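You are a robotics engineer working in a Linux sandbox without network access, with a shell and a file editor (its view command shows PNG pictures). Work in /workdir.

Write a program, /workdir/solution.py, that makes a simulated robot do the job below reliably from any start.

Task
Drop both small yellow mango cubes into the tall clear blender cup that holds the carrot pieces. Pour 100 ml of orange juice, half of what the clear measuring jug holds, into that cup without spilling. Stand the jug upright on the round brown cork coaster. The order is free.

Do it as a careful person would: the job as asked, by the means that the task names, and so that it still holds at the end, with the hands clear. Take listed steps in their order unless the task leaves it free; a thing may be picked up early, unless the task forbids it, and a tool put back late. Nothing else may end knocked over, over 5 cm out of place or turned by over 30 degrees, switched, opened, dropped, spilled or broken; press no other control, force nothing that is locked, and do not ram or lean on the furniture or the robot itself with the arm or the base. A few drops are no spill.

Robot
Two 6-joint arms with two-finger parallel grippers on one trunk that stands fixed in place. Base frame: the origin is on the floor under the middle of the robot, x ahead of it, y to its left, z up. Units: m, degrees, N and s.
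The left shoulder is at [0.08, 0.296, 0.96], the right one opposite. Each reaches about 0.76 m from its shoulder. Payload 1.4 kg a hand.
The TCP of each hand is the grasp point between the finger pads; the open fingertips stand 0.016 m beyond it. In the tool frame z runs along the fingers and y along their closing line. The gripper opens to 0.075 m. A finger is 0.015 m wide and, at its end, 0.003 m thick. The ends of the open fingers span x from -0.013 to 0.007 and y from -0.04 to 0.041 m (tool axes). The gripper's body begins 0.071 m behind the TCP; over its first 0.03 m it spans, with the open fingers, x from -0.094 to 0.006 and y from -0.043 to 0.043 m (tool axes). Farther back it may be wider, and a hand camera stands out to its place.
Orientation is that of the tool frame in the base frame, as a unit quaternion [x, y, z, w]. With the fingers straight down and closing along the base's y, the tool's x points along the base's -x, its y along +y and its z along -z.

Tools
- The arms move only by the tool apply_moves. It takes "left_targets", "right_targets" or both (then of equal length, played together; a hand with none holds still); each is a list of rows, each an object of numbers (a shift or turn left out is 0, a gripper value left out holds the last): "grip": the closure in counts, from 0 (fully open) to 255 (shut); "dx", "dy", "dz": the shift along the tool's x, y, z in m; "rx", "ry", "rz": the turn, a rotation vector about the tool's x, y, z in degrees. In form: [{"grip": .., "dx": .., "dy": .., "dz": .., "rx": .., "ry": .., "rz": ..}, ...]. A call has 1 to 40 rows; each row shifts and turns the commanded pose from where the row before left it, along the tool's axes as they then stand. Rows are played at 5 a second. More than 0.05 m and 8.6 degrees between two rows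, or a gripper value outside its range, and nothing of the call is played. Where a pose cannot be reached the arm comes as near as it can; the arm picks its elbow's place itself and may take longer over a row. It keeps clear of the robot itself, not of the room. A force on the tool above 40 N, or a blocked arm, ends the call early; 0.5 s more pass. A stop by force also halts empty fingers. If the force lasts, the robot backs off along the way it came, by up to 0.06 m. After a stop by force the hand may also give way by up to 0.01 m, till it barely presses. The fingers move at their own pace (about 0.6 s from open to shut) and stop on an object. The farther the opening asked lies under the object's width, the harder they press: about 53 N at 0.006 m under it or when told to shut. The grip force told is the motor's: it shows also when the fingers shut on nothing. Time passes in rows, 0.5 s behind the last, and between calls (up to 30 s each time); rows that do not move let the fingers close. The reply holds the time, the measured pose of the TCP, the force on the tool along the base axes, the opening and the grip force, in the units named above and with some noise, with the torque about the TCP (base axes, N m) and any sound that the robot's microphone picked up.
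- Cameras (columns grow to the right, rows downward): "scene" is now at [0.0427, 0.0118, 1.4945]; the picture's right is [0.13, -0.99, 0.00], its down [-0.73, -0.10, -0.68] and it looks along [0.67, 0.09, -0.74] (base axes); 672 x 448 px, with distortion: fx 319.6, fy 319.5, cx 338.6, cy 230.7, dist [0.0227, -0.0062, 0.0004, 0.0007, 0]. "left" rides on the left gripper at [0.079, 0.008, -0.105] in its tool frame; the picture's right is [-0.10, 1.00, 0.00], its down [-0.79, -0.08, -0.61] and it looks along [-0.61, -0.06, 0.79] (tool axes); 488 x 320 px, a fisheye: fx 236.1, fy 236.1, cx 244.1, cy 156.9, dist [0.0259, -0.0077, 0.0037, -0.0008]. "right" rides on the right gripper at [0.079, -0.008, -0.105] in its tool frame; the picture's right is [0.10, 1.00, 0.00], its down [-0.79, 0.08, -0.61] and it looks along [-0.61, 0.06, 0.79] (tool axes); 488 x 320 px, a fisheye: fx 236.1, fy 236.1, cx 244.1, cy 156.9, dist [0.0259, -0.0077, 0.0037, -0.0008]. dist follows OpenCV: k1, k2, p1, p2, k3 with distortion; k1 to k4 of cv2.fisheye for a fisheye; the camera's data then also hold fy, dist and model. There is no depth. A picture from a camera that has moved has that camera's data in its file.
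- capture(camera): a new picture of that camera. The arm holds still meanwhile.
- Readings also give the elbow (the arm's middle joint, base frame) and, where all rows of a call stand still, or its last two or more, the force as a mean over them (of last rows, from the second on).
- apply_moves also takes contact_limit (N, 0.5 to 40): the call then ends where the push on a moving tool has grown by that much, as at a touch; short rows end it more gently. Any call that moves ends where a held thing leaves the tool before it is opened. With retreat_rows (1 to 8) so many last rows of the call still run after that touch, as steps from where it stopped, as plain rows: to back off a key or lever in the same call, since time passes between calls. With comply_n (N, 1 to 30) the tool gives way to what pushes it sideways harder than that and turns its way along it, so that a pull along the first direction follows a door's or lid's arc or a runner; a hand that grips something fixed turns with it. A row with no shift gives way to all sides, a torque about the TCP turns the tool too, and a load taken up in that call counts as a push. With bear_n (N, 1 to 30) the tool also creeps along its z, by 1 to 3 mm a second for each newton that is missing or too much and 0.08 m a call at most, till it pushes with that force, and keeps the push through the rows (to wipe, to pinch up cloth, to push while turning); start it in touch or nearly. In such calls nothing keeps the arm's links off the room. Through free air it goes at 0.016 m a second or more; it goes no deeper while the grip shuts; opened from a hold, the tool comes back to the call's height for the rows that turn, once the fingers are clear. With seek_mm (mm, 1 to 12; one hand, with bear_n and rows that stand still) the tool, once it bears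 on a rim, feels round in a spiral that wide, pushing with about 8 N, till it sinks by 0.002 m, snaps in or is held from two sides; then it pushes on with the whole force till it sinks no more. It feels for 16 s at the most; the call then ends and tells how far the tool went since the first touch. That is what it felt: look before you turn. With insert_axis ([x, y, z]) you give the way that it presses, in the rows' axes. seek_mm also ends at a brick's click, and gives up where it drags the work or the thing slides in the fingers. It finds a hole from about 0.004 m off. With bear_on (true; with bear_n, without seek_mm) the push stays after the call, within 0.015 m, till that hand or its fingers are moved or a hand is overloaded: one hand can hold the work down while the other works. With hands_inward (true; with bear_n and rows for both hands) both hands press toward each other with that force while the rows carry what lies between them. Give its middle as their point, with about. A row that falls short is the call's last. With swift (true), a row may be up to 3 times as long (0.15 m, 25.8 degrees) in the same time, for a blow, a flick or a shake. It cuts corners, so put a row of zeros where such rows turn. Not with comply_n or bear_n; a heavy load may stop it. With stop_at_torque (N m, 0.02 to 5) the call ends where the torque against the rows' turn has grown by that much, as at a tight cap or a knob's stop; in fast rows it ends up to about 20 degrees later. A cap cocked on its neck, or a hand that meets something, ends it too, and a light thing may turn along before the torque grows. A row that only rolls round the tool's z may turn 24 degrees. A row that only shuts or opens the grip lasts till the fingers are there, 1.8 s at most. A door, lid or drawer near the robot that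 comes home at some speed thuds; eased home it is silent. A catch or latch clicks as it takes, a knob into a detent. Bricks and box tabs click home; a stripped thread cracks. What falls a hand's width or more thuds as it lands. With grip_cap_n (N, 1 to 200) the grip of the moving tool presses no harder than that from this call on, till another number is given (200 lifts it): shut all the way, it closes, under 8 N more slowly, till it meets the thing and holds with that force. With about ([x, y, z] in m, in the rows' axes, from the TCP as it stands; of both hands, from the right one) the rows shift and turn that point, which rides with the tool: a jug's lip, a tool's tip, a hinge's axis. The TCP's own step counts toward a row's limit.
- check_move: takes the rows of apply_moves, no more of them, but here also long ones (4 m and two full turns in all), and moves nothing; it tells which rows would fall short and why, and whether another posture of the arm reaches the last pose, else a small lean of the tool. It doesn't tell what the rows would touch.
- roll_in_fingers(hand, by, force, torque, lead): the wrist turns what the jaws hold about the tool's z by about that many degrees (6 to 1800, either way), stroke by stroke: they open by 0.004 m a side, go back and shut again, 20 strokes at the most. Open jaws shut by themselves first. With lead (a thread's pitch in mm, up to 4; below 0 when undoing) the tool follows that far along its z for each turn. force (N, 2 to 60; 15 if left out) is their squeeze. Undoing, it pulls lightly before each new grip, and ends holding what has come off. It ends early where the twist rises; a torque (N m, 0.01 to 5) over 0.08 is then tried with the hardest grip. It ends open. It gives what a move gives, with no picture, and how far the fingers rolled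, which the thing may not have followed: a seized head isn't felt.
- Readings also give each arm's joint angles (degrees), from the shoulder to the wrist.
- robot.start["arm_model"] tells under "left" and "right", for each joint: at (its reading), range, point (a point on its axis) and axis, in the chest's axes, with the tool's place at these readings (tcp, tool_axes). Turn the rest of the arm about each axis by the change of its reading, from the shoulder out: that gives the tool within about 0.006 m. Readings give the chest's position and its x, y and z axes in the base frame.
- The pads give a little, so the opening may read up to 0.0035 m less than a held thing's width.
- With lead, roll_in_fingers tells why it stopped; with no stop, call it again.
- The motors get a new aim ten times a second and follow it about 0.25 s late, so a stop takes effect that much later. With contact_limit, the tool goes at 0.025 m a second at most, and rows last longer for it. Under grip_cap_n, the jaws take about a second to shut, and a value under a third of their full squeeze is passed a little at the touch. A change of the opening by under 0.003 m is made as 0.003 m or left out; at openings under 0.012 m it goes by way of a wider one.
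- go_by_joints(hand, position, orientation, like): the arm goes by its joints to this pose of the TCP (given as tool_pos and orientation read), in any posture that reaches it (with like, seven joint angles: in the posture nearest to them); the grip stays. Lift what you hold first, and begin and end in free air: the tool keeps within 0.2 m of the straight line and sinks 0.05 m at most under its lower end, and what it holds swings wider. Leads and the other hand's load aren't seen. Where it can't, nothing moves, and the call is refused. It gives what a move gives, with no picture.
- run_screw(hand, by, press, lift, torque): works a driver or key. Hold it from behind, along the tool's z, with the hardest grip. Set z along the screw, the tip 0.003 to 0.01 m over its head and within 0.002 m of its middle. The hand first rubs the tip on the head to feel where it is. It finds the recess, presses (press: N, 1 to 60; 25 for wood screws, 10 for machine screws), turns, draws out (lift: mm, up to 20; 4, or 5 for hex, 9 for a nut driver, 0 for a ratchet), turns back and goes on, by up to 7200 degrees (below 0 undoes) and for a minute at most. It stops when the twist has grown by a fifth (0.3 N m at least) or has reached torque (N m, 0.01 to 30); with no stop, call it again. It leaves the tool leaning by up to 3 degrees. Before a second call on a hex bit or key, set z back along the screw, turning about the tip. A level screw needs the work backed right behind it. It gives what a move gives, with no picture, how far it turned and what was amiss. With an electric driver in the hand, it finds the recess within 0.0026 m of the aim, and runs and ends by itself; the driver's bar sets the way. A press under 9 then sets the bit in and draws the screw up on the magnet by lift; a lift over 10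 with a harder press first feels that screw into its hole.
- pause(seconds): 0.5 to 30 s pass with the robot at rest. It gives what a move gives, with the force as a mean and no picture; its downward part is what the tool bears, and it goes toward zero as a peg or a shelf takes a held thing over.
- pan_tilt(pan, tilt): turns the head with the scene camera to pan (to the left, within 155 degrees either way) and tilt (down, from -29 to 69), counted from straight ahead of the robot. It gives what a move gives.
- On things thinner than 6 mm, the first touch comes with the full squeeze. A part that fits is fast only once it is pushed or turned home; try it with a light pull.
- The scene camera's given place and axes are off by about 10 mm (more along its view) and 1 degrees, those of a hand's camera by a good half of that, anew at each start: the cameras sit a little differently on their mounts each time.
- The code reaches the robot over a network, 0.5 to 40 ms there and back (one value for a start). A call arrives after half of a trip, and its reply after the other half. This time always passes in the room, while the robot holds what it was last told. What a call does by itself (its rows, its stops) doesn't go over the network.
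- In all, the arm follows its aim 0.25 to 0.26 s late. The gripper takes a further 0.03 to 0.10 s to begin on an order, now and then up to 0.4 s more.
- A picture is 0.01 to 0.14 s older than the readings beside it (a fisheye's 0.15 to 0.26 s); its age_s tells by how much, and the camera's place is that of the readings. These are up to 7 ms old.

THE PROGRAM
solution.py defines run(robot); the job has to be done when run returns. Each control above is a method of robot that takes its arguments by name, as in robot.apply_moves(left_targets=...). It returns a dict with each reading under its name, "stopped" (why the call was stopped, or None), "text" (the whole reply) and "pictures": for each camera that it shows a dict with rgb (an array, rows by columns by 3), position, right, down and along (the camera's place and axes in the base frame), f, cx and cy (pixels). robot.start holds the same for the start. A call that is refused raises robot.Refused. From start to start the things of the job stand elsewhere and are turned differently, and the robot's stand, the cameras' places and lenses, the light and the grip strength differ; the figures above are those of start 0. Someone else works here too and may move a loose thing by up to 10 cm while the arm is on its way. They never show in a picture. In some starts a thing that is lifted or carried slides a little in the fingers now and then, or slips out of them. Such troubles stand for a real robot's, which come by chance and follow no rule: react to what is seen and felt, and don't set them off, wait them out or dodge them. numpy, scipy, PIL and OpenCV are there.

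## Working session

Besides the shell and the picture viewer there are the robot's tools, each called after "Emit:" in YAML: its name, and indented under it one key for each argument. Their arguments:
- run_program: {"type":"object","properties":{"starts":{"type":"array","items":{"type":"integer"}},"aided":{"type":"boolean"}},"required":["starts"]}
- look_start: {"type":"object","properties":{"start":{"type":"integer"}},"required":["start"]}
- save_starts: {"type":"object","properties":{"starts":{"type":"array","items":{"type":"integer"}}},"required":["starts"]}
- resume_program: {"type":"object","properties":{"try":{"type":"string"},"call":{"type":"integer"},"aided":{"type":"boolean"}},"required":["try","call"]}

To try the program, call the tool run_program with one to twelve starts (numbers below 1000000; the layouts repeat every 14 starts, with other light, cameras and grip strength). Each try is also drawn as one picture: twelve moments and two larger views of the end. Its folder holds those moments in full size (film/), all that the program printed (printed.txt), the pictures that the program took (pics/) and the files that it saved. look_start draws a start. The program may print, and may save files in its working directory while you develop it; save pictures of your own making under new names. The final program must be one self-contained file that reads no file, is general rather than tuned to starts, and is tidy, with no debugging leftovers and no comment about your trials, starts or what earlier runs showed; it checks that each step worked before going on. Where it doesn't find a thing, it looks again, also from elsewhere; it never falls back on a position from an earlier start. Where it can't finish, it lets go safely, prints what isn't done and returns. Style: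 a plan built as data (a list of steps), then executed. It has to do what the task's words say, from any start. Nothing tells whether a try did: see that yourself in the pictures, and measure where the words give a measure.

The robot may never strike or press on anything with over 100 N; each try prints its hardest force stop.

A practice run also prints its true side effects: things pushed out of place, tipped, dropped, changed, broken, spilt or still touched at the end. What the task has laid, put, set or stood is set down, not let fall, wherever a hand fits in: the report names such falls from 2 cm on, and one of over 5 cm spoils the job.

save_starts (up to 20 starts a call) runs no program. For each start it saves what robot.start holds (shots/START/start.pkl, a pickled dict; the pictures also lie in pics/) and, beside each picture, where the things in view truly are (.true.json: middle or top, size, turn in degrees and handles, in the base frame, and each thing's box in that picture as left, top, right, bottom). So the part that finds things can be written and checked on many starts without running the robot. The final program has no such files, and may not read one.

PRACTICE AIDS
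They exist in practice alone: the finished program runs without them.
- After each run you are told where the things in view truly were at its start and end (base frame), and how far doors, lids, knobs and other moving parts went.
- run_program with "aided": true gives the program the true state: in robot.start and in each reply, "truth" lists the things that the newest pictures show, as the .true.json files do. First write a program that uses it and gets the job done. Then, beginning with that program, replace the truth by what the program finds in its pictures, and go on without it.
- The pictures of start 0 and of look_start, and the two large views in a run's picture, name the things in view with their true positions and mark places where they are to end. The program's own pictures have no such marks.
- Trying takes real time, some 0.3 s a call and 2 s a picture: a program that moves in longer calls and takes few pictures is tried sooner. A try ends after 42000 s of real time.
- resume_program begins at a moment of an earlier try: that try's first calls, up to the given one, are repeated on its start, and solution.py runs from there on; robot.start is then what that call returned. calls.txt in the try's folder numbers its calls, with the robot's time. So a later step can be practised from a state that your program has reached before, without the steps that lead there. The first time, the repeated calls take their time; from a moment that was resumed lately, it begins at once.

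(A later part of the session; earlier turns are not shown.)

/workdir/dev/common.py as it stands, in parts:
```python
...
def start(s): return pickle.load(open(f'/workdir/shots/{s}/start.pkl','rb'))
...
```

Emit:
resume_program:
  try: "030_start40"
  call: 56

```text
start 40: the program ran to its end; ended at 288 s after 152 calls; force stops 0; side effects: mango cube broken; board is still touched; picture: runs/035_start40/film.png
truly, at the start (base frame, m): mango piece middle [0.644, -0.175, 0.933], turned 59.0 degrees; blender cup middle [0.58, 0.049, 0.995], turned -90.0 degrees; mango piece middle [0.717, -0.244, 0.932], turned 142.0 degrees; measuring jug middle [0.618, 0.231, 0.972], turned 108.0 degrees; coaster middle [0.428, 0.021, 0.903], turned 15.0 degrees; top island utensil unit drawer middle [0.602, 0.38, 0.78], slid to 0.0 (shut 0.0, open 0.475); carrot piece middle [0.571, 0.054, 0.938], turned -39.0 degrees; carrot piece middle [0.572, 0.049, 0.915], turned 5.0 degrees; carrot piece middle [0.573, 0.043, 0.961], turned -5.0 degrees; carrot piece middle [0.594, 0.053, 0.914], turned 5.0 degrees; carrot piece middle [0.598, 0.06, 0.964], turned 22.0 degrees; right island crockery cupboard door middle [0.404, -0.319, 0.511], turned to 0.0 degrees (shut 0.0, open 108.0); carrot piece middle [0.573, 0.036, 0.985], turned 64.0 degrees; carrot piece middle [0.592, 0.034, 0.941], turned 12.0 degrees; second island utensil unit drawer middle [0.602, 0.38, 0.636], slid to 0.0 (shut 0.0, open 0.475)
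truly, at the end (base frame, m): mango piece middle [0.577, 0.077, 0.973], turned 61.0 degrees; blender cup middle [0.58, 0.049, 0.995], turned -90.0 degrees; mango piece middle [0.728, -0.252, 0.932], turned 166.0 degrees; measuring jug middle [0.618, 0.231, 0.972], turned 108.0 degrees; coaster middle [0.428, 0.021, 0.903], turned 15.0 degrees; banana peel middle [0.782, -0.116, 0.936], turned -90.0 degrees; foot end of the peeled banana middle [0.787, -0.156, 0.942], turned 103.0 degrees; chopping board middle [0.83, -0.163, 0.911], turned -90.0 degrees; lower middle banana chunk middle [0.824, -0.149, 0.94], turned 103.0 degrees; upper middle banana chunk middle [0.861, -0.14, 0.938], turned 103.0 degrees; banana tip middle [0.9, -0.129, 0.936], turned 103.0 degrees; vegetable peeler middle [0.857, -0.44, 0.943], turned -150.0 degrees; glass dish middle [0.906, -0.392, 0.934], turned -85.0 degrees; carrot peeling middle [0.935, -0.378, 0.908], turned -134.0 degrees; carrot peeling middle [0.922, -0.396, 0.927], turned -74.0 degrees; carrot piece middle [0.573, 0.036, 0.985], turned 64.0 degrees
truly, parts that move: top island utensil unit drawer slides from 0 (shut) to 475 (open) mm: 0 at the start, 0 to 0 on the way, 0 at the end; right island crockery cupboard door turns from 0 (shut) to 108 (open) degrees: 0 at the start, 0 to 0 on the way, 0 at the end; second island utensil unit drawer slides from 0 (shut) to 475 (open) mm: 0 at the start, 0 to 0 on the way, 0 at the end
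air 200 0.004 +0.1/1.1 +0.0/1.2 -0.3/1.3 +0.7/1.2 -0.5/1.3 +0.5/1.1 -0.6/1.4 +0.4/1.3 +0.4/1.5 +0.3/1.4 +0.2/1.3 +0.2/1.3 +0.1/1.2 +0.3/1.3 -0.1/1.2 -0.2/1.1
air 200 0.007 -0.2/1.5 -0.2/1.6 -0.3/1.1 -0.1/1.5 -0.2/1.6 -0.3/1.3 -0.4/1.5 -0.2/1.6 -0.4/1.3 -0.2/1.5 -0.3/1.8 -0.4/1.3 -0.2/1.5 -0.3/1.6 -0.4/1.3 -0.4/1.5
air 9 0.004 +0.7/1.4 +1.7/1.1 -1.4/1.1 +0.7/1.2 +1.4/1.4 -0.5/1.1 +0.5/1.1 +1.5/1.6 +0.4/1.3 +1.4/1.3 -0.6/1.2 +0.2/1.1 -0.2/1.4 +0.5/1.1 +1.5/1.4 -0.4/1.1
air 9 0.007 +0.7/1.5 -0.5/1.6 +0.5/1.1 +0.4/1.5 +0.6/1.2 -0.3/1.3 -0.1/1.5 +0.9/1.6 +0.9/1.5 +0.8/1.6 +0.8/1.5 -0.1/1.5 -0.2/1.6 +0.8/1.5 +1.0/1.5 +0.9/1.6
air 5 0.004 +0.9/1.3 -1.0/1.3 +0.8/1.4 -1.2/1.5 +0.9/1.3 -1.1/1.4 +0.7/1.1 -1.2/1.3 +0.9/1.4 +0.3/1.3 +1.3/1.2 +1.2/1.7 -0.7/1.1 +0.5/1.2 +0.2/1.5 -1.5/1.4
27.0:27.5/0.1 25.8:26.2/0.0 24.6:25.1/0.1 23.4:24.0/0.0 22.2:21.9/2.5
26.7:27.0/0.2 25.5:25.9/0.0 24.3:24.6/0.0 23.1:23.2/0.1 21.9:21.9/1.5 20.7:19.4/8.0
26.4:26.5/0.1 25.2:25.4/0.0 24.0:24.3/0.1 22.8:22.7/0.1 21.6:21.3/0.6 20.4:20.8/2.0 19.2:19.7/7.3
26.1:25.9/0.2 24.9:24.8/0.1 23.7:23.8/0.0 22.5:22.7/0.1 21.3:21.3/2.9
25.8:25.4/0.0 24.6:24.3/0.0 23.4:23.2/0.0 22.2:21.9/0.1 21.0:20.5/0.2 19.8:19.4/0.1 18.6:18.6/0.1 17.4:17.0/0.0 16.2:16.7/4.9
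25.5:25.7/0.0 24.3:24.6/0.1 23.1:23.5/0.0 21.9:21.3/0.1 20.7:20.3/0.0 19.5:19.2/0.0 18.3:18.1/0.0 17.1:17.0/0.1 15.9:16.2/2.8
25.2:25.1/0.1 24.0:24.3/0.1 22.8:23.2/0.1 21.6:21.1/0.1 20.4:20.8/0.0 19.2:19.2/0.1 18.0:18.4/0.1 16.8:17.5/0.0 15.6:16.2/0.0 14.4:14.0/0.0 13.2:12.7/0.1 12.0:12.4/0.0
24.9:25.4/0.1 23.7:24.3/0.0 22.5:22.4/0.0 21.3:21.3/0.1 20.1:20.3/0.1 18.9:19.2/0.1 17.7:17.3/0.2 16.5:16.2/0.2 15.3:15.1/0.1 14.1:13.8/0.1 12.9:12.7/0.1
```

```bash
cd /workdir && cat > solution.py <<'EOF'
def run(robot):
    print(robot.start['right_force'], robot.start['right_tool_pos'])
    robot.capture(camera='right')
EOF
```

```text
(no output)
```

Emit:
resume_program:
  try: "030_start40"
  call: 56

```text
start 40: the program ran to its end; ended at 88 s after 1 calls; force stops 0; side effects: none; picture: runs/036_start40/film.png
truly, at the start (base frame, m): mango piece middle [0.644, -0.175, 0.933], turned 59.0 degrees; blender cup middle [0.58, 0.049, 0.995], turned -90.0 degrees; mango piece middle [0.717, -0.244, 0.932], turned 142.0 degrees; measuring jug middle [0.618, 0.231, 0.972], turned 108.0 degrees; coaster middle [0.428, 0.021, 0.903], turned 15.0 degrees; top island utensil unit drawer middle [0.602, 0.38, 0.78], slid to 0.0 (shut 0.0, open 0.475); carrot piece middle [0.571, 0.054, 0.938], turned -39.0 degrees; carrot piece middle [0.572, 0.049, 0.915], turned 5.0 degrees; carrot piece middle [0.573, 0.043, 0.961], turned -5.0 degrees; carrot piece middle [0.594, 0.053, 0.914], turned 5.0 degrees; carrot piece middle [0.598, 0.06, 0.964], turned 22.0 degrees; right island crockery cupboard door middle [0.404, -0.319, 0.511], turned to 0.0 degrees (shut 0.0, open 108.0); carrot piece middle [0.573, 0.036, 0.985], turned 64.0 degrees; carrot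 piece middle [0.592, 0.034, 0.941], turned 12.0 degrees; second island utensil unit drawer middle [0.602, 0.38, 0.636], slid to 0.0 (shut 0.0, open 0.475)
truly, at the end (base frame, m): mango piece middle [0.577, 0.077, 0.973], turned 61.0 degrees; blender cup middle [0.58, 0.049, 0.995], turned -90.0 degrees; mango piece middle [0.717, -0.244, 0.932], turned 142.0 degrees; measuring jug middle [0.618, 0.231, 0.972], turned 108.0 degrees; coaster middle [0.428, 0.021, 0.903], turned 15.0 degrees; foot end of the peeled banana middle [0.788, -0.158, 0.942], turned 104.0 degrees; banana peel middle [0.782, -0.116, 0.936], turned -90.0 degrees; lower middle banana chunk middle [0.824, -0.15, 0.94], turned 104.0 degrees; chopping board middle [0.83, -0.163, 0.911], turned -90.0 degrees; upper middle banana chunk middle [0.861, -0.141, 0.938], turned 104.0 degrees; banana tip middle [0.899, -0.128, 0.936], turned 104.0 degrees; vegetable peeler middle [0.857, -0.44, 0.943], turned -150.0 degrees; glass dish middle [0.906, -0.392, 0.934], turned -85.0 degrees; carrot peeling middle [0.922, -0.396, 0.927], turned -74.0 degrees; carrot piece middle [0.573, 0.036, 0.985], turned 64.0 degrees; carrot piece middle [0.573, 0.043, 0.961], turned -4.0 degrees
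truly, parts that move: top island utensil unit drawer slides from 0 (shut) to 475 (open) mm: 0 at the start, 0 to 0 on the way, 0 at the end; right island crockery cupboard door turns from 0 (shut) to 108 (open) degrees: 0 at the start, 0 to 0 on the way, 0 at the end; second island utensil unit drawer slides from 0 (shut) to 475 (open) mm: 0 at the start, 0 to 0 on the way, 0 at the end
[-9.5, -2.1, -2.4] [0.7068, -0.2362, 0.9563]
```

```bash
cd /workdir && cp dev/old/solution_final_a.py solution.py && cat dev/parts/50_job.py | sed -n 1,260p
```

```text
# ---------------------------------------------------------------- ways to hold and tip the jug

def rim_grasp(azimuth, side):
    """The tool's pose in the jug's frame, pinching the wall so far round from the handle (side 1: jug on the right)."""
    return pose(spin(toward(azimuth + 90), 2.2) @ aim(azimuth - 82 * side, 30), .0575 * toward(azimuth) + .133 * UP)


def tipped_jug(cup, way, tilt):
    """The jug's pose, tipped toward a heading; its lip comes over the cup as its wall clears the cup's rim."""
    R = spin(toward(way + 90), tilt) @ spin(UP, way + 180)
    back, high = (np.interp(tilt, [0, 30, 50, 68], v) for v in ([.08, .054, .027, .022], [.02, .036, .023, .009]))
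    return pose(R, at(cup, TABLE + CUP_H + high) - back * toward(way) - R @ LIP)


def standing(place, yaw, z=TABLE):
    return pose(spin(UP, yaw), at(place, z))


def tilt_of(jug):
    return np.degrees(np.arccos(min(jug[2, 2], 1)))


def weight(ml):
    """The weight of the jug with this much juice, in full jugs."""
    return .38 + .62 * ml / 200


def brim_tilt(ml):
    """The tilt at which this much juice just reaches the lip."""
    return 71.4 - (ml - 100) / ML_PER_DEGREE


GRASPS = [(azimuth * way, side) for azimuth in (27, 36, 45, 65, 85, 105, 125) for way in (1, -1) for side in (1, -1)]
TILTS = 0, 15, 30, 42, 54, 66, 78
ML_PER_DEGREE = 11.8
HOVER = .027 * UP


# ---------------------------------------------------------------- the job

class Job:
    def __init__(self, robot):
        self.robot, self.reading = robot, robot.start
        self.arms = [Arm(self, 'left'), Arm(self, 'right')]
        self.map = self.counter = self.clutter = None
        self.cup = self.cup_view = self.coaster = self.juice = self.handle = None
        self.floor = np.full(GRID.shape[:2], TABLE)
        self.foot = TABLE       # the height that the jug stands at
        self.dropped = 0        # cubes let go over the cup
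        self.slipped = False    # whether a cube has left the fingers by itself
        self.tried = []         # places at which a cube was sought
        self.full = None        # ml seen in the jug before the pour
        self.poured = 0.        # ml
        self.way = None         # the heading that the jug is tipped toward, while it is

    def other(self, arm):
        return self.arms[arm is self.arms[0]]

    def holder(self):
        return next((arm for arm in self.arms if arm.jug is not None), None)

    def held_ml(self):
        return juice_ml(self.juice[2])

    def clearance(self, middles, radii, with_jug=True, with_counter=True):
        """The least gap from each set of balls to the counter, the trunk, the cup and the standing jug."""
        posts = [((0, 0), .11, 1.6)]
        if self.cup is not None:
            r = np.interp(middles[..., 2] + radii - TABLE, [0, .06, .15, .17], [.028, .041, .043, CUP_R + .002])
            posts.append((self.cup, r, TABLE + CUP_H))
        if with_jug and self.juice is not None and self.holder() is None:
            place, top = self.juice[:2], self.foot + JUG_H
            if self.handle is None:
                posts.append((place, .108, top))
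            else:
                posts += [(place + out * toward(self.handle)[:2], r, top)
                          for out, r in ((0, .061), (.085, .025), (-.05, .02))]
        least = np.where(with_counter & (middles[..., 0] > .2), middles[..., 2] - self.floor[cell(middles)], 1)
        for place, r, top in posts:
            out, over = norm(middles[..., :2] - place, axis=-1) - r, middles[..., 2] - top
            least = np.minimum(least, np.where((out > 0) & (over > 0), np.hypot(out, over), np.maximum(out, over)))
        return (least - radii).min(-1)

    # ------------------------------------------------------------ looking

    def calibrate(self):
        """Draw both arms back, make the map, and find where the cameras and hands truly are."""
        shots = []
        for arm in self.arms:
            y, views = arm.goal[1, 3], [arm.snap()]
            arm.follow([pose(aim(0, 78), [min(arm.goal[0, 3], .27), y, 1.04]),
                        pose(aim(-15 * arm.sign, 62), [.25, .33 * arm.sign, 1.09])])
            views.append(arm.snap())
            arm.follow([arm.home])
            views.append(arm.snap())
            arm.mount = find_mount(views, arm.told_mount, float(arm.sense('opening')))
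            shots += [(arm, view) for view in views]
        self.robot.pan_tilt(pan=0, tilt=48)
        self.map = Map(View(self.robot.capture(camera='scene')['pictures']['scene']))
        shots = [(arm, view) for arm, view in shots if arm.place(view)]
        if len({arm.side for arm, _ in shots}) < 2:
            raise Trouble("a hand camera's pictures don't match the counter")
        self.map.level([view for _, view in shots])
        for arm, view in shots:
            arm.learn(view)
            arm.goal = arm.where()
        flat = np.concatenate([hit(self.map.view.T, view.ties[1]) for _, view in shots])
        hull = cv2.convexHull(np.stack(cell(flat)[::-1], -1).astype(np.int32))
        self.counter = cv2.fillConvexPoly(np.zeros(GRID.shape[:2], np.uint8), hull, 1) > 0

    def calibrated(self):
        return self.counter is not None

    def overview(self):
        view = View(self.robot.capture(camera='scene')['pictures']['scene'])
        view.T = view.told @ inv(self.map.view.told) @ self.map.view.T
        if norm(gap(view.told, self.map.view.told)) > .002:
            self.map.locate(view)
        return view

    def viewpoints(self):
        """Pictures of the counter: from the head, and then, for as long as more are asked for, from elsewhere."""
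        yield self.overview()
        for arm in self.arms:
            if arm.jug is None:
                yield arm.look()
                with suppress(Trouble):
                    arm.travel(pose(aim(-25 * arm.sign, 52), [.34, .26 * arm.sign, 1.14]))
                    view = arm.look()
                    arm.travel(arm.home)
                    yield view
        for pan in 25, -25:
            self.robot.pan_tilt(pan=pan, tilt=50)
            view = self.overview()
            self.robot.pan_tilt(pan=0, tilt=48)
            yield view

    def seek(self, name, finder, first=None):
        """What the finder finds, and in which view."""
        for view in itertools.chain([first] if first else [], self.viewpoints()):
            found = finder(view)
            if found is not None:
                return found, view
        raise Missing(f'{name} is not to be seen')

    def park(self, but=None):
        for arm in self.arms:
            if arm is not but and arm.jug is None and not arm.is_home():
                arm.travel(arm.home)

    def parked(self):
        return all(arm.is_home() for arm in self.arms)

    def survey(self):
        """With the hands drawn back, find the cup, the jug, the coaster, and what else lies about."""
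        self.park()
        view = self.overview()
        if not self.cup_is_unmoved([view]):
            self.cup, self.cup_view = self.seek('the blender cup', find_cup, view)
        juice, juice_view = self.seek('the jug', lambda v: find_discs(v)[0], view)
        coaster = find_discs(view)[1]
        if coaster is not None and norm(coaster - juice[:2]) > .03:
            self.coaster = coaster
        elif self.coaster is not None and norm(self.coaster - juice[:2]) > .1:
            self.coaster = None
        on_coaster = self.coaster is not None and norm(self.coaster - juice[:2]) < .045
        self.foot = TABLE + COASTER_H * on_coaster
        eye = juice_view.T[:3, 3]
        juice[:2] += (eye - juice)[:2] * (self.foot - TABLE) / (eye[2] - TABLE)
        if self.juice is None or norm(juice[:2] - self.juice[:2]) > .01:
            self.handle = None
        self.juice = juice
        things = ndimage.binary_opening(view.plan(np.abs(view.warm)) > .25, np.ones((5, 5)))
        things &= norm(GRID[..., :2] - 1.03 * juice[:2], axis=-1) > .085
        if self.coaster is not None:
            things &= norm(GRID[..., :2] - self.coaster, axis=-1) > .063
        self.clutter = CELL * ndimage.distance_transform_edt(~things)
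        self.floor = np.where(self.clutter < .055, TABLE + .05, TABLE)
        return view

    def check_coaster(self):
        """Bring the coaster's place up to date, though the jug may hide part of it; True if it has hardly moved."""
        known = self.coaster

        def coaster_in(view):
            if known is not None:
                place, seen = fit_coaster([view], known, (3, 2.5))
                if seen > .3 and norm(place - known) < .005:
                    return known
            return find_discs(view)[1]

        self.coaster = self.seek('the coaster', coaster_in)[0]
        return known is not None and norm(self.coaster - known) < .005

    def cup_is_unmoved(self, views):
        """Whether any of these pictures shows the cup where it was; its place is refined by those that do."""
        if self.cup is None:
            return False
        fits = [fit_cup([view], self.cup, (8, 4, 2.5) if view.fisheye else (3, 2.5)) for view in views]
        good = [view for view, (place, seen) in zip(views, fits) if seen > .25 and norm(place - self.cup) < .012]
        if good:
            self.cup = fit_cup([self.cup_view] + good, self.cup)[0]
        return bool(good)

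    # ------------------------------------------------------------ the mango cubes

    def is_other_fruit(self, place):
        """Whether the map's picture shows something yellow at this place, though both cubes were elsewhere."""
        first = self.map.view
        around = first.pixels(np.r_[ring(.01, 0), ring(.025, 0)] + place)
        elsewhere = max(self.dropped, sum(norm(place - p) > .03 for p in find_cubes(first)))
        return elsewhere >= 2 and sample(mango_coloured(first).astype(np.float32), around).mean() > .05

    def loose_cubes(self, view):
        """The cubes that a picture shows outside the cup and the juice, the least tried first."""
        hulls = [cv2.convexHull(view.pixels(X).astype(np.float32))
                 for X in (CUP_POINTS + at(self.cup, TABLE), standing_juice(self.juice, self.foot))]
        cubes = [(sum(norm(p - q) < .004 for q in self.tried), p) for p in find_cubes(view)
                 if all(cv2.pointPolygonTest(hull, view.pixels(p).tolist(), False) < 0 for hull in hulls)
                 and not (view.fisheye and self.is_other_fruit(p))]
        patience = 3 if self.dropped < 2 or self.slipped else 1
        return [p for tries, p in sorted(cubes, key=lambda item: item[0]) if tries < patience]

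    def over_cup(self, arm, high):
        """The steepest tool pose that an arm can hold this high over the cup's mouth, or None."""
        heading = bearing(self.cup - arm.kin.base[:2])
        for pitch, off in itertools.product(range(45, -15, -5), (0, 20, -20)):
            low, top = (pose(aim(heading + off, pitch), at(self.cup, TABLE + CUP_H + z)) for z in (.025, .055))
            if arm.room([low, top]).min() > ROOM and arm.clearance(top) > .02:
                return shifted(low, (high - .025) * UP)
        return None

    def cube_grasp(self, block, arms, aligned=True):
        """The arm and tool pose that pinch a piece most steeply, most clearly and most squarely on its faces."""
        middle, options = block[:3, 3], []
        tip = at(middle, max(put(block, BLOCK)[:, 2].min() - ROUNDING, TABLE) + .005)
        headings, pitches = np.array(list(itertools.product(range(-100, 101, 5), range(32, 63, 2)))).T
        tools = np.array([pose(R, tip + at(.002 * R[:, 2], 0) - R @ TIP) for R in map(aim, headings, pitches)])
        askew = np.degrees(np.arccos(np.minimum(np.abs(tools[:, :3, 1] @ block[:3, :3]), 1)))
        askew = (askew * [1.5, 1, 1] + [14, 0, 8]).min(1)       # the ends of the ridge hold better than its slopes
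        for arm in arms:
            if self.over_cup(arm, .03) is None:
                continue
            room, (middles, radii) = arm.room(tools), arm.balls(tools, hand=SLIM_HAND)
            camera = middles[:, len(SLIM_HAND) - 1]
            over = camera[:, 2] - np.where(self.clutter[cell(camera)] > .022, TABLE, BOARD) - .024
            clear = self.clearance(middles, radii, with_counter=False)
            merit = .6 * pitches + 1000 * np.minimum(over, .015) + np.minimum(room, 12)
            merit += np.interp(clear, [-.003, .008, .02, .04], [-90, -35, -15, 0])
            merit -= .1 * np.abs(headings - bearing(middle - arm.kin.base)) + aligned * (.5 * askew + .04 * askew ** 2)
            merit[(room < ROOM) | (clear < -.003) | (over < 0)] = -np.inf
            if np.isfinite(merit.max()):
                options.append((merit.max(), arm, tools[merit.argmax()]))
        if not options:
            raise Trouble('a mango cube lies out of reach')
        return max(options, key=lambda option: option[0])[1:]

    def pick_cube(self, cube, eye):
        """Take the cube that was seen from eye at about this place."""
        block, planes = pose(np.eye(3), cube), np.zeros((0, 4))
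```

```bash
cd /workdir && md5sum solution.py dev/old/solution_final_a.py && cat dev/parts/*.py | md5sum && grep -n "BLOCK\|ROUNDING" dev/parts/*.py && cat dev/parts/60_plan.py
```

```text
18410038895f6a92ffddb7dbb7c6831f  solution.py
18410038895f6a92ffddb7dbb7c6831f  dev/old/solution_final_a.py
18410038895f6a92ffddb7dbb7c6831f  -
dev/parts/30_find.py:11:BLOCK = np.array([[side * x, y, z] for side in (1, -1)      # a mango piece: two sides slope up to a ridge along y
dev/parts/30_find.py:13:ROUNDING = .0015                                            # how far its rounded edges stand out from those corners
dev/parts/30_find.py:243:    corners, ray = BLOCK @ stands.transpose(0, 2, 1), (guess - eye) / norm(guess - eye)
dev/parts/30_find.py:244:    across, low = np.eye(3) - np.outer(ray, ray), corners[..., 2].min(1) - ROUNDING
dev/parts/30_find.py:247:                    np.tile([*across @ eye, ROUNDING], (len(low), 1))]
dev/parts/50_job.py:236:        tip = at(middle, max(put(block, BLOCK)[:, 2].min() - ROUNDING, TABLE) + .005)
# ---------------------------------------------------------------- the plan

Step = namedtuple('Step', 'words act done tries')
PLAN = [
    Step('find where the cameras and hands truly are', Job.calibrate, Job.calibrated, 2),
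    Step('drop both mango cubes into the blender cup', Job.drop_cube, Job.cubes_are_in, 10),
    Step(f'pour {POUR_ML} ml of juice into the blender cup', Job.pour, Job.juice_is_poured, 6),
    Step('stand the jug on the coaster', Job.put_jug_away, Job.jug_is_on_coaster, 7),
    Step('draw the hands clear', Job.park, Job.parked, 2),
]


def run(robot):
    job = Job(robot)
    mishaps = Trouble, robot.Refused, ValueError, IndexError, cv2.error

    def works(step):
        """Try a step till it is done, its tries are used up, or two whole searches have found nothing."""
        vain_searches = 0
        for _ in range(step.tries):
            try:
                step.act(job)
            except mishaps as mishap:
                print(f'Trying to {step.words}: {mishap}.')
                vain_searches += isinstance(mishap, Missing)
                with suppress(*mishaps):
                    job.regroup()
            with suppress(*mishaps):
                if step.done(job):
                    return True
            if vain_searches > 1:
                break
        return False

    for step in PLAN:
        can_begin = job.calibrated() or step is PLAN[0]
        if not (can_begin and works(step)):
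            print(f'Not done: {step.words}.')
            with suppress(*mishaps):
                job.let_go()
    print(f'Cubes dropped: {job.dropped}. Juice poured, as seen in the jug: {job.poured:.0f} ml.')
```

```bash
cd /workdir && cat dev/parts/30_find.py; ls runs/036_start40/pics | tail -5
```

```text
# ---------------------------------------------------------------- finding things

CUP_SHAPE = [(.001, .026), (.025, .0327), (.06, .0388), (.165, .0408), (.1914, .04)]    # tinted part: height, radius
CUP_POINTS = np.concatenate([ring(r, z) for z, r in CUP_SHAPE])
SCALE = [(z, np.arange(-111, -100, 2.5)) for z in (.0525, .081, .1085)]        # the jug's red marks: height, azimuths
SCALE += [(z, np.r_[-111:-94:2.5, -91.5:end]) for z, end in ((.037, -77), (.067, -77), (.095, -77), (.1215, -68))]
MARKS = np.concatenate([(jug_r(z) + .002) * toward(azimuths) + z * UP for z, azimuths in SCALE])
RIM = (jug_r(JUG_H) + .001) * toward(np.arange(-156, 157, 3.)) + JUG_H * UP
HELD = np.array([.001, .0015, .006, .09, .03, .03, .06])        # spreads for find_rim
STANDING = np.array([.004, .002, .001, .003, .003, .003, .04])
BLOCK = np.array([[side * x, y, z] for side in (1, -1)      # a mango piece: two sides slope up to a ridge along y
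                  for x, y, z in ((9.8, 9.1, -8.7), (9.8, -9.1, -8.7), (3, 7, 6.3), (3, -7.3, 10))]) / 1000
ROUNDING = .0015                                            # how far its rounded edges stand out from those corners
IN_REACH = (GRID[..., 0] < .86) & (np.abs(GRID[..., 1]) < .7)


def summits(score, count, apart):
    """The highest separate peaks of a plan image, as counter points."""
    score, found = score * IN_REACH, []
    while len(found) < count and score.max() > 0:
        found.append(GRID.reshape(-1, 3)[score.argmax()])
        score = score * (norm(GRID - found[-1], axis=-1) > apart)
    return found


def disc_mean(image, outer, inner=0.):
    n = int(outer / CELL)
    r = np.hypot(*np.mgrid[-n:n + 1, -n:n + 1]) * CELL
    kernel = ((r <= outer) & (r >= inner)).astype(np.float32)
    return cv2.filter2D(image.astype(np.float32), -1, kernel / kernel.sum())


def juice_ml(level, up=UP):
    """What the jug holds under a level; the level is measured along up, given in the jug's frame."""
    z = JUG_FLOOR + (np.arange(2000) + .5) / 2000 * (JUG_H - JUG_FLOOR)
    c = np.clip((level - z * up[2]) / (norm(up[:2]) + 1e-4) / jug_r(z), -1, 1)
    return 1e6 * (JUG_H - JUG_FLOOR) * np.mean(jug_r(z) ** 2 * (np.arccos(-c) + c * np.sqrt(1 - c * c)))


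def juice_level(ml, up=UP):
    return brentq(lambda level: juice_ml(level, up) - ml, -.16, .16)


def juice_points(level, up=UP):
    """The wetted part of the wall, in the jug's frame."""
    foot, top = ring(jug_r(JUG_FLOOR), JUG_FLOOR, 120), ring(jug_r(JUG_H), JUG_H, 120)
    wet = (level - foot @ up) / ((top - foot) @ up)
    keep = wet >= min(0, np.sort(wet)[-9])
    foot, rise = foot[keep], ((top - foot) * np.clip(wet, 0, 1)[:, None])[keep]
    return np.concatenate([foot + k * rise for k in (0, .25, .5, .75, 1)])


def standing_juice(x, foot=TABLE):
    return np.r_[ring(jug_r(JUG_FLOOR), JUG_FLOOR), ring(jug_r(x[2]), x[2])] + at(x, foot)


def juicy(view):
    """Warmth, with the glare of a lamp on the juice counted in."""
    glare = ndimage.binary_opening(view.rgb.min(2) > 215, np.ones((4, 4)))
    return np.maximum(view.warm, .65 * blur(glare.astype(np.float32), .8))


def fit_juice(views, guess, foot=TABLE, reaches=(8, 4, 2.5)):
    return fit_outline([(v, juicy(v)) for v in views], lambda x: standing_juice(x, foot), guess, [.04] * 3, reaches)


def fit_coaster(views, guess, reaches=(8, 4, 2.5)):
    disc = np.r_[ring(COASTER_R, TABLE + .001), ring(COASTER_R, TABLE + COASTER_H)]
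    x, seen = fit_outline([(v, v.warm) for v in views], lambda y: disc * [y[2], y[2], 1] + at(y, 0), at(guess, 1),
                          [.04, .04, .007], reaches)
    return x[:2], seen


def find_discs(view):
    """The juice in the standing jug as (x, y, level), and the coaster's middle; None for what doesn't show."""
    tan = view.plan(((juicy(view) > .25) & (np.abs(view.tint + .02) < .07)).astype(np.float32), TABLE + .012)
    grey = np.log(view.rgb.mean(2) + 20)
    rough = np.abs(blur(grey, .6) - blur(grey, 1.8))
    juice = coaster = None
    for p in summits(disc_mean(tan, .054) - disc_mean(tan, .08, .064) - .25, 6, .07):
        inside, around = (view.pixels(np.r_[ring(r, .01), ring(r + .015, .01)] + p) for r in (.015, .085))
        roughness = np.median(sample(rough, inside)) / (np.median(sample(rough, around)) + 1e-4)
        if np.percentile(sample(view.warm, inside), 60) - roughness > .37:
            x, seen = fit_juice([view], at(p, .025))
            if juice is None and seen > .55 and .006 < x[2] < .07:
                juice = x
        else:
            x, seen = fit_coaster([view], p)
            if coaster is None and seen > .5 and np.median(sample(view.tint, inside)) < 0:
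                coaster = x
    return juice, coaster


def mark_contrast(view, points, up):
    """How well a red stroke, narrow along up, shows at these points: from -1 to 1."""
    tint = blur(view.tint, .5)
    on, over, under = (sample(tint, view.pixels(points + k * up)) for k in (0, .0055, -.0055))
    calm = np.exp(-((over - under) / .05) ** 2) * (1 - sample(view.hidden, view.pixels(points)))
    return np.tanh((on - (over + under) / 2) / .04) * calm


def find_handle(views, place, foot=TABLE):
    """The way the jug's handle points, read off its scale, and by how much that beats any other way."""
    yaws, sizes = np.arange(0, 360, 1.), np.arange(.96, 1.06, .015)
    points = np.array([MARKS @ spin(UP, yaw).T for yaw in yaws])
    outward = points * [1, 1, 0] / norm(points[..., :2], axis=-1, keepdims=True)
    points, score = sizes[:, None, None, None] * points + at(place, foot), 0
    for view in views:
        ray = points - view.T[:3, 3]
        facing = np.abs((ray * outward).sum(-1)) / norm(ray[..., :2], axis=-1)
        score = score + (mark_contrast(view, points, UP) * np.minimum(1.5 * facing, 1)).mean(-1)
    score = ndimage.gaussian_filter1d(score, 1.5, mode='wrap').max(0)
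    best = yaws[score.argmax()]
    return wrap(best), score.max() - score[np.abs(wrap(yaws - best)) > 45].max()


def find_rim(view, guess, grip, spread):
    """The jug's pose near a guess, from its rim and scale seen close up; and how well they show.

    The spread tells how far it may have shifted (out, along, up) and turned at the grip, and turned on its own axis.
    """
    light, up = np.log(view.rgb[..., 0] + 10), guess[:3, 2]
    out = grip - guess[:3, 3] - up * (up @ (grip - guess[:3, 3]))
    axes = np.array([out / norm(out), np.cross(up, out) / norm(out), up])
    dice = np.random.default_rng(0)

    def poses(x):
        x = x * spread
        lean = Rotation.from_rotvec(x[:, 3:6] @ axes).as_matrix()
        R = lean @ guess[:3, :3] @ Rotation.from_rotvec(x[:, 6:] * UP).as_matrix()
        return R, grip + x[:, :3] @ axes + lean @ (guess[:3, 3] - grip)

    def rate(x, soft):
        R, origin = poses(x)
        rim, marks = (points @ R.transpose(0, 2, 1) + origin[:, None] for points in (RIM, MARKS))
        over, under = (view.pixels(rim + k * R[:, None, :, 2]) for k in (.0007 * soft, -.0007 * soft))
        step = sum(np.tanh((sample(image, over) - sample(image, under)) / size)
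                   for image, size in ((blur(light, .7 * soft), .06), (blur(view.tint, .7 * soft), .008)))
        step = step * (1 - sample(view.hidden, over)) * (1 - sample(view.hidden, under))
        loose = np.maximum(((grip - origin) * R[:, :, 2]).sum(1) - JUG_H - .002, 0)    # the grip is on the wall
        return step.mean(1) + mark_contrast(view, marks, R[:, None, :, 2]).mean(1) - 100 * loose

    crowd = np.r_[dice.normal(size=(1500, 7)), .25 * dice.normal(size=(300, 7))]
    for soft in np.maximum(np.geomspace(5, .7, 32), 1.2):
        best = crowd[np.argsort(.006 * (crowd ** 2).sum(1) - rate(crowd, soft))[:30]]
        a, b, c = best[dice.integers(30, size=(3, 220))]
        crowd = np.r_[best, a + .5 * (b - c) + .01 * dice.normal(size=a.shape)]
    (R,), (origin,) = poses(best[:1])
    return pose(R, origin), rate(best[:1], 1.2)[0]


def measure_juice(view, jug, ml):
    """From the outline of the juice in a held jug: the ml, how far the jug is off its place, and the share seen."""
    middle = put(jug, .05 * UP)

    def moved(x):
        R = rot(x[4:])
        return pose(R @ jug[:3, :3], middle + x[1:4] + R @ (jug[:3, 3] - middle))

    def shape(x):
        return put(moved(x), juice_points(x[0], moved(x)[2, :3]))

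    orange = blur(view.rgb[..., 0] - view.rgb[..., 2], .6) / 150
    x, seen = fit_outline([(view, orange)], shape, [juice_level(ml, jug[2, :3])] + [0] * 6,
                          np.repeat([.02, .004, .008], [1, 3, 3]), (14, 7, 3, 2.5))
    return juice_ml(x[0], moved(x)[2, :3]), x[1:4], seen


def fit_cup(views, guess, reaches=(8, 4, 2.5)):
    sights = [(v, np.clip(blur(v.tint, .7), 0, .06)) for v in views]
    x, seen = fit_outline(sights, lambda y: CUP_POINTS * [y[2], y[2], 1] + at(y, TABLE), at(guess, 1),
                          [.04] * 3, reaches, .004)
    return x[:2], seen


def find_cup(view):
    """The middle of the purple-tinted cup with carrot in its foot, or None."""
    purple = ((view.tint > .018) & (view.hidden == 0)).astype(np.float32)
    glass = purple * (view.warm < .2)
    carrot = ((view.tint > .05) & (view.warm > .4)).astype(np.float32)
    score = disc_mean(view.plan(carrot, TABLE + .04), .024) * disc_mean(view.plan(purple, TABLE + .01), .024)
    score *= disc_mean(view.plan(glass, TABLE + .15), .04)
    score *= 1 - disc_mean(view.plan(purple, TABLE + .01), .06, .04)
    fits = [fit_cup([view], p) for p in summits(score - .05, 3, .08)]
    return next((x for x, seen in fits if seen > .4), None)


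def mango_coloured(view):
    return ndimage.binary_opening((view.tint < -.07) & (view.warm > .5), np.ones((2, 2)))


def yellow_blobs(view):
    """Patches of mango colour: the direction to each one's middle, and the angle that it spans."""
    r, g, b = np.moveaxis(view.rgb, 2, 0)
    yellow, blobs = mango_coloured(view), []
    for outline in cv2.findContours(yellow.astype(np.uint8), cv2.RETR_EXTERNAL, cv2.CHAIN_APPROX_SIMPLE)[0]:
        patch = cv2.fillConvexPoly(np.zeros(yellow.shape, np.uint8), cv2.convexHull(outline), 1) > 0
        own = patch & yellow
        if own.sum() >= max(12, .7 * patch.sum()) and np.median((g - b)[own] / np.maximum(r - b, 1)[own]) < .76:
            middle = np.argwhere(patch).mean(0)[::-1]
            ray, right, down = view.rays([middle, middle + [1, 0], middle + [0, 1]])
            blobs.append((view.T[:3, :3] @ ray, np.sqrt(patch.sum() * norm(np.cross(right - ray, down - ray)))))
    return blobs


def find_cubes(view):
    """The middles of cube-sized patches, taken to lie as high as the board; the likeliest first."""
    eye, found = view.T[:3, 3], []
    for ray, angle in yellow_blobs(view):
        far = (BOARD + CUBE / 2 - eye[2]) / min(ray[2], -1e-3)
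        if .6 < angle * far / CUBE < 1.6 and IN_REACH[cell(eye + far * ray)]:
            found.append((abs(angle * far - 1.1 * CUBE), eye + far * ray))
    return [p for _, p in sorted(found, key=lambda item: item[0])]


def sight_cube(view, guess, within):
    """The planes (normal, offset) through the camera that graze a cube-sized yellow patch near a guess, or None."""
    _, g, b = np.moveaxis(blur(view.rgb, .6), 2, 0)
    yellow = np.minimum((g - b) / (g + b + 20), .45) * (view.tint < .1)
    mask = ndimage.binary_opening((yellow > .29) & (view.tint < .05), np.ones((3, 3)))
    scale = view.f[0] / norm(guess - view.T[:3, 3])
    size, uv = CUBE * scale * CELL, np.moveaxis(np.indices(mask.shape)[::-1], 0, -1)
    score = disc_mean(mask, .55 * size) - disc_mean(mask, 1.1 * size, .75 * size)
    score *= norm(uv - view.pixels(guess), axis=-1) < within * scale
    if score.max() < .5:
        return None
    middle = uv.reshape(-1, 2)[score.argmax()]
    patches = ndimage.label(mask & (norm(uv - middle, axis=-1) < .8 * CUBE * scale))[0]
    edge = find_edges(view, yellow, uv[patches == np.bincount(patches[patches > 0]).argmax()], 3, .015)[0]
    if len(edge) < 40:
        return None
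    out = toward(np.arange(0, 360, 7.5))[:, :2]
    edge, along = edge[(edge @ out.T).argmax(0)], out[:, ::-1] * [-1, 1]
    normals = np.cross(view.rays(edge + along), view.rays(edge - along)) @ view.T[:3, :3].T
    normals /= norm(normals, axis=1)[:, None]
    return np.c_[normals, normals @ view.T[:3, 3]]


def fit_block(planes, eye, guess):
    """The pose of the piece that these planes graze and that lies on the ray from eye to guess; and the mean miss."""
    faces = np.eye(3), spin([0, 1, 0], 112), spin([0, 1, 0], -112), spin([1, 0, 0], 96), spin([1, 0, 0], -96)
    stands = np.array([spin(UP, yaw) @ R for R in faces for yaw in range(0, 360, 5)])
    corners, ray = BLOCK @ stands.transpose(0, 2, 1), (guess - eye) / norm(guess - eye)
    across, low = np.eye(3) - np.outer(ray, ray), corners[..., 2].min(1) - ROUNDING
    rows = np.r_[np.c_[planes[:, :3], np.ones(len(planes))], np.c_[across, np.zeros(3)], [[0, 0, 0, 1], [0, 0, 1, 0]]]
    offsets = np.c_[planes[:, 3] - (corners @ planes[:, :3].T).max(1),
                    np.tile([*across @ eye, ROUNDING], (len(low), 1))]
    weight, rest = np.r_[np.ones(len(planes)), 2.5, 2.5, 2.5, 3, .1], BOARD
    for _ in range(3):
        wanted = np.c_[offsets, rest - low]
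        fits = wanted * weight @ np.linalg.pinv(rows * weight[:, None]).T
        off = np.abs(wanted - fits @ rows.T)[:, :len(planes)]
        best = (np.minimum(off, .0015).mean(1) * np.where(stands[:, 2, 2] > .9, 1, 1.2)).argmin()
        foot = fits[best, 2] + low[best]
        rest = min((TABLE, BOARD), key=lambda z: abs(z - foot))
        weight[:len(planes)], weight[-1] = 1 / np.hypot(1, off[best] / .0015), 3 if abs(rest - foot) < .007 else .1
    middle = fits[best, :3]
    return pose(stands[best], middle), off[best].mean() + .1 * norm(across @ (middle - eye))


def cell(X):
    """The plan's indices of points."""
    ij = np.round((X[..., :2] - GRID[0, 0, :2]) / CELL).astype(int)
    return tuple(np.moveaxis(np.clip(ij, 0, np.array(GRID.shape[:2]) - 1), -1, 0))


075_right.json
075_right.png
```

```bash
cd /workdir && cat > dev/griptest.py <<'EOF'
import numpy as np
from scipy.spatial.transform import Rotation
WAY, COUNT, SIDE = 'shut1', 50, 'right'
def run(robot):
    def g(widths, cap, tail=1):
        rows = [{'grip': round(255 * (1 - w / .075))} for w in widths] + [{'dz': 0.}] * tail
        return robot.apply_moves(**{SIDE + '_targets': rows}, grip_cap_n=cap)
    R = Rotation.from_quat(robot.start[SIDE + '_orientation']).as_matrix()
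    ahead = R[:, 2] * [1, 1, 0]
    ahead = R.T @ ahead / np.linalg.norm(ahead)
    def move(d):
        robot.apply_moves(**{SIDE + '_targets': [dict(zip(('dx', 'dy', 'dz'), (d * ahead).tolist()))]})
    via = list(np.arange(.0324, .012, -.00324))
    w, cap = {'stepped3': (via + [0], 3), 'stepped1': (via + [0], 1), 'shut1': ([0], 1), 'shut1.5': ([0], 1.5), 'shut2': ([0], 2)}[WAY]
    out, first = [], None
    for k in range(COUNT):
        r = g(w, cap)
        o, f = r[SIDE + '_opening'], r[SIDE + '_finger_force']
        out.append(f"{o*1000:.1f}/{f:.1f}")
        if o < .012:
            break
        free = o + f / 5000
        first = first or free
        if free < first - .0015:
            move(-.008); g([.046], 200); move(.008)
        else:
            g([.046], 200)
    print(WAY, ' '.join(out))
EOF
cp dev/griptest.py solution.py
```

```text
(no output)
```

Emit:
resume_program:
  try: "030_start40"
  call: 56

```text
start 40: the program ran to its end; ended at 180 s after 61 calls; force stops 0; side effects: mango cube broken; mango cube is still touched; picture: runs/037_start40/film.png
truly, at the start (base frame, m): mango piece middle [0.644, -0.175, 0.933], turned 59.0 degrees; blender cup middle [0.58, 0.049, 0.995], turned -90.0 degrees; mango piece middle [0.717, -0.244, 0.932], turned 142.0 degrees; measuring jug middle [0.618, 0.231, 0.972], turned 108.0 degrees; coaster middle [0.428, 0.021, 0.903], turned 15.0 degrees; top island utensil unit drawer middle [0.602, 0.38, 0.78], slid to 0.0 (shut 0.0, open 0.475); carrot piece middle [0.571, 0.054, 0.938], turned -39.0 degrees; carrot piece middle [0.572, 0.049, 0.915], turned 5.0 degrees; carrot piece middle [0.573, 0.043, 0.961], turned -5.0 degrees; carrot piece middle [0.594, 0.053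, 0.914], turned 5.0 degrees; carrot piece middle [0.598, 0.06, 0.964], turned 22.0 degrees; right island crockery cupboard door middle [0.404, -0.319, 0.511], turned to 0.0 degrees (shut 0.0, open 108.0); carrot piece middle [0.573, 0.036, 0.985], turned 64.0 degrees; carrot piece middle [0.592, 0.034, 0.941], turned 12.0 degrees; second island utensil unit drawer middle [0.602, 0.38, 0.636], slid to 0.0 (shut 0.0, open 0.475)
truly, at the end (base frame, m): mango piece middle [0.577, 0.077, 0.973], turned 61.0 degrees; blender cup middle [0.58, 0.049, 0.995], turned -90.0 degrees; mango piece middle [0.692, -0.23, 0.932], turned 162.0 degrees; measuring jug middle [0.618, 0.231, 0.972], turned 108.0 degrees; coaster middle [0.428, 0.021, 0.903], turned 15.0 degrees; banana peel middle [0.781, -0.116, 0.936], turned -90.0 degrees; foot end of the peeled banana middle [0.787, -0.157, 0.942], turned 104.0 degrees; chopping board middle [0.83, -0.163, 0.911], turned -90.0 degrees; lower middle banana chunk middle [0.824, -0.15, 0.94], turned 104.0 degrees; upper middle banana chunk middle [0.86, -0.141, 0.938], turned 104.0 degrees; banana tip middle [0.899, -0.129, 0.936], turned 104.0 degrees; vegetable peeler middle [0.857, -0.44, 0.943], turned -150.0 degrees; glass dish middle [0.906, -0.392, 0.934], turned -85.0 degrees; carrot peeling middle [0.935, -0.378, 0.908], turned -134.0 degrees; carrot peeling middle [0.922, -0.396, 0.927], turned -74.0 degrees; carrot piece middle [0.573, 0.036, 0.985], turned 64.0 degrees
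truly, parts that move: top island utensil unit drawer slides from 0 (shut) to 475 (open) mm: 0 at the start, 0 to 0 on the way, 0 at the end; right island crockery cupboard door turns from 0 (shut) to 108 (open) degrees: 0 at the start, 0 to 0 on the way, 0 at the end; second island utensil unit drawer slides from 0 (shut) to 475 (open) mm: 0 at the start, 0 to 0 on the way, 0 at the end
shut1 21.6/2.8 21.9/2.7 18.1/12.4 16.5/20.3 16.2/21.3 18.1/1.4 18.4/0.8 17.0/4.1 16.7/4.1 15.4/3.4 16.2/5.5 14.6/5.3 16.2/3.7 16.5/1.2 15.4/5.2 14.3/5.7 9.2/24.7
```

```bash
cd /workdir && cp dev/old/solution_final_a.py solution.py
```

```text
(no output)
```

```bash
cd /workdir && cat > dev/griptest2.py <<'EOF'
import numpy as np
AIM, SIDE = .019, 'right'
def run(robot):
    def g(widths, cap, tail=1):
        rows = [{'grip': round(255 * (1 - w / .075))} for w in widths] + [{'dz': 0.}] * tail
        return robot.apply_moves(**{SIDE + '_targets': rows}, grip_cap_n=cap)
    for w in AIM + .00324 * np.arange(3, -1, -1):
        r = g([w], 200)
        print(f"{w*1000:.1f}:{r[SIDE+'_opening']*1000:.1f}/{r[SIDE+'_finger_force']:.1f}", end=' ')
    r = robot.pause(seconds=3)
    print(f"then {r[SIDE+'_opening']*1000:.1f}/{r[SIDE+'_finger_force']:.1f}")
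EOF
cp dev/griptest2.py solution.py
```

```text
(no output)
```

Emit:
resume_program:
  try: "030_start40"
  call: 56

```text
start 40: the program ran to its end; ended at 96 s after 5 calls; force stops 0; side effects: mango cube is still touched; picture: runs/038_start40/film.png
truly, at the start (base frame, m): mango piece middle [0.644, -0.175, 0.933], turned 59.0 degrees; blender cup middle [0.58, 0.049, 0.995], turned -90.0 degrees; mango piece middle [0.717, -0.244, 0.932], turned 142.0 degrees; measuring jug middle [0.618, 0.231, 0.972], turned 108.0 degrees; coaster middle [0.428, 0.021, 0.903], turned 15.0 degrees; top island utensil unit drawer middle [0.602, 0.38, 0.78], slid to 0.0 (shut 0.0, open 0.475); carrot piece middle [0.571, 0.054, 0.938], turned -39.0 degrees; carrot piece middle [0.572, 0.049, 0.915], turned 5.0 degrees; carrot piece middle [0.573, 0.043, 0.961], turned -5.0 degrees; carrot piece middle [0.594, 0.053, 0.914], turned 5.0 degrees; carrot piece middle [0.598, 0.06, 0.964], turned 22.0 degrees; right island crockery cupboard door middle [0.404, -0.319, 0.511], turned to 0.0 degrees (shut 0.0, open 108.0); carrot piece middle [0.573, 0.036, 0.985], turned 64.0 degrees; carrot piece middle [0.592, 0.034, 0.941], turned 12.0 degrees; second island utensil unit drawer middle [0.602, 0.38, 0.636], slid to 0.0 (shut 0.0, open 0.475)
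truly, at the end (base frame, m): mango piece middle [0.577, 0.077, 0.973], turned 61.0 degrees; blender cup middle [0.58, 0.049, 0.995], turned -90.0 degrees; mango piece middle [0.718, -0.247, 0.933], turned 145.0 degrees; measuring jug middle [0.618, 0.231, 0.972], turned 108.0 degrees; coaster middle [0.428, 0.021, 0.903], turned 15.0 degrees; banana peel middle [0.782, -0.116, 0.936], turned -90.0 degrees; foot end of the peeled banana middle [0.788, -0.158, 0.942], turned 104.0 degrees; chopping board middle [0.83, -0.163, 0.911], turned -90.0 degrees; lower middle banana chunk middle [0.824, -0.15, 0.94], turned 104.0 degrees; upper middle banana chunk middle [0.861, -0.141, 0.938], turned 104.0 degrees; banana tip middle [0.899, -0.128, 0.936], turned 104.0 degrees; vegetable peeler middle [0.857, -0.44, 0.943], turned -150.0 degrees; glass dish middle [0.906, -0.392, 0.934], turned -85.0 degrees; carrot peeling middle [0.935, -0.378, 0.908], turned -134.0 degrees; carrot peeling middle [0.922, -0.396, 0.927], turned -74.0 degrees; carrot piece middle [0.573, 0.036, 0.985], turned 64.0 degrees
truly, parts that move: top island utensil unit drawer slides from 0 (shut) to 475 (open) mm: 0 at the start, 0 to 0 on the way, 0 at the end; right island crockery cupboard door turns from 0 (shut) to 108 (open) degrees: 0 at the start, 0 to 0 on the way, 0 at the end; second island utensil unit drawer slides from 0 (shut) to 475 (open) mm: 0 at the start, 0 to 0 on the way, 0 at the end
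28.7:28.9/0.0 25.5:25.9/0.0 22.2:22.1/0.6 19.0:19.2/11.3 then 19.2/11.8
```

```bash
cd /workdir && sed 's/^AIM, SIDE = .019/AIM, SIDE = .018/' dev/griptest2.py > solution.py
```

```text
(no output)
```

Emit:
resume_program:
  try: "030_start40"
  call: 56

```text
start 40: the program ran to its end; ended at 96 s after 5 calls; force stops 0; side effects: mango cube broken; board is still touched; picture: runs/039_start40/film.png
truly, at the start (base frame, m): mango piece middle [0.644, -0.175, 0.933], turned 59.0 degrees; blender cup middle [0.58, 0.049, 0.995], turned -90.0 degrees; mango piece middle [0.717, -0.244, 0.932], turned 142.0 degrees; measuring jug middle [0.618, 0.231, 0.972], turned 108.0 degrees; coaster middle [0.428, 0.021, 0.903], turned 15.0 degrees; top island utensil unit drawer middle [0.602, 0.38, 0.78], slid to 0.0 (shut 0.0, open 0.475); carrot piece middle [0.571, 0.054, 0.938], turned -39.0 degrees; carrot piece middle [0.572, 0.049, 0.915], turned 5.0 degrees; carrot piece middle [0.573, 0.043, 0.961], turned -5.0 degrees; carrot piece middle [0.594, 0.053, 0.914], turned 5.0 degrees; carrot piece middle [0.598, 0.06, 0.964], turned 22.0 degrees; right island crockery cupboard door middle [0.404, -0.319, 0.511], turned to 0.0 degrees (shut 0.0, open 108.0); carrot piece middle [0.573, 0.036, 0.985], turned 64.0 degrees; carrot piece middle [0.592, 0.034, 0.941], turned 12.0 degrees; second island utensil unit drawer middle [0.602, 0.38, 0.636], slid to 0.0 (shut 0.0, open 0.475)
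truly, at the end (base frame, m): mango piece middle [0.577, 0.077, 0.973], turned 61.0 degrees; blender cup middle [0.58, 0.049, 0.995], turned -90.0 degrees; mango piece middle [0.718, -0.245, 0.932], turned 146.0 degrees; measuring jug middle [0.618, 0.231, 0.972], turned 108.0 degrees; coaster middle [0.428, 0.021, 0.903], turned 15.0 degrees; banana peel middle [0.782, -0.116, 0.936], turned -90.0 degrees; foot end of the peeled banana middle [0.788, -0.158, 0.942], turned 104.0 degrees; chopping board middle [0.83, -0.163, 0.911], turned -90.0 degrees; lower middle banana chunk middle [0.824, -0.15, 0.94], turned 104.0 degrees; upper middle banana chunk middle [0.861, -0.141, 0.938], turned 104.0 degrees; banana tip middle [0.899, -0.128, 0.936], turned 104.0 degrees; vegetable peeler middle [0.857, -0.44, 0.943], turned -150.0 degrees; glass dish middle [0.906, -0.392, 0.934], turned -85.0 degrees; carrot peeling middle [0.935, -0.378, 0.908], turned -134.0 degrees; carrot peeling middle [0.922, -0.396, 0.927], turned -74.0 degrees; carrot piece middle [0.573, 0.036, 0.985], turned 64.0 degrees
truly, parts that move: top island utensil unit drawer slides from 0 (shut) to 475 (open) mm: 0 at the start, 0 to 0 on the way, 0 at the end; right island crockery cupboard door turns from 0 (shut) to 108 (open) degrees: 0 at the start, 0 to 0 on the way, 0 at the end; second island utensil unit drawer slides from 0 (shut) to 475 (open) mm: 0 at the start, 0 to 0 on the way, 0 at the end
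27.7:28.1/0.0 24.5:24.0/0.0 21.2:21.3/1.2 18.0:18.4/0.1 then 18.4/0.1
```

```bash
cd /workdir && cp dev/old/solution_final_a.py solution.py
```

```text
(no output)
```

```bash
cd /workdir && cat > dev/griptest3.py <<'EOF'
import numpy as np
WANT, COUNT, SIDE = 6, 14, 'right'
def run(robot):
    def g(widths, cap, tail=1):
        rows = [{'grip': round(255 * (1 - w / .075))} for w in widths] + [{'dz': 0.}] * tail
        return robot.apply_moves(**{SIDE + '_targets': rows}, grip_cap_n=cap)
    for k in range(COUNT):
        w = .0285 - .0003 * k
        while w > .012:
            r = g([w + .007, w], 200)
            f = r[SIDE + '_finger_force']
            if f > .3 or w < .022:
                print(f"{w*1000:.1f}:{r[SIDE+'_opening']*1000:.1f}/{f:.1f}", end=' ')
            if f > WANT - 2:
                break
            w -= min(.0015, (WANT - f) / 3500)
        print('|', end=' ')
        if w <= .012:
            break
        g([.046], 200)
EOF
cp dev/griptest3.py solution.py
```

```text
(no output)
```

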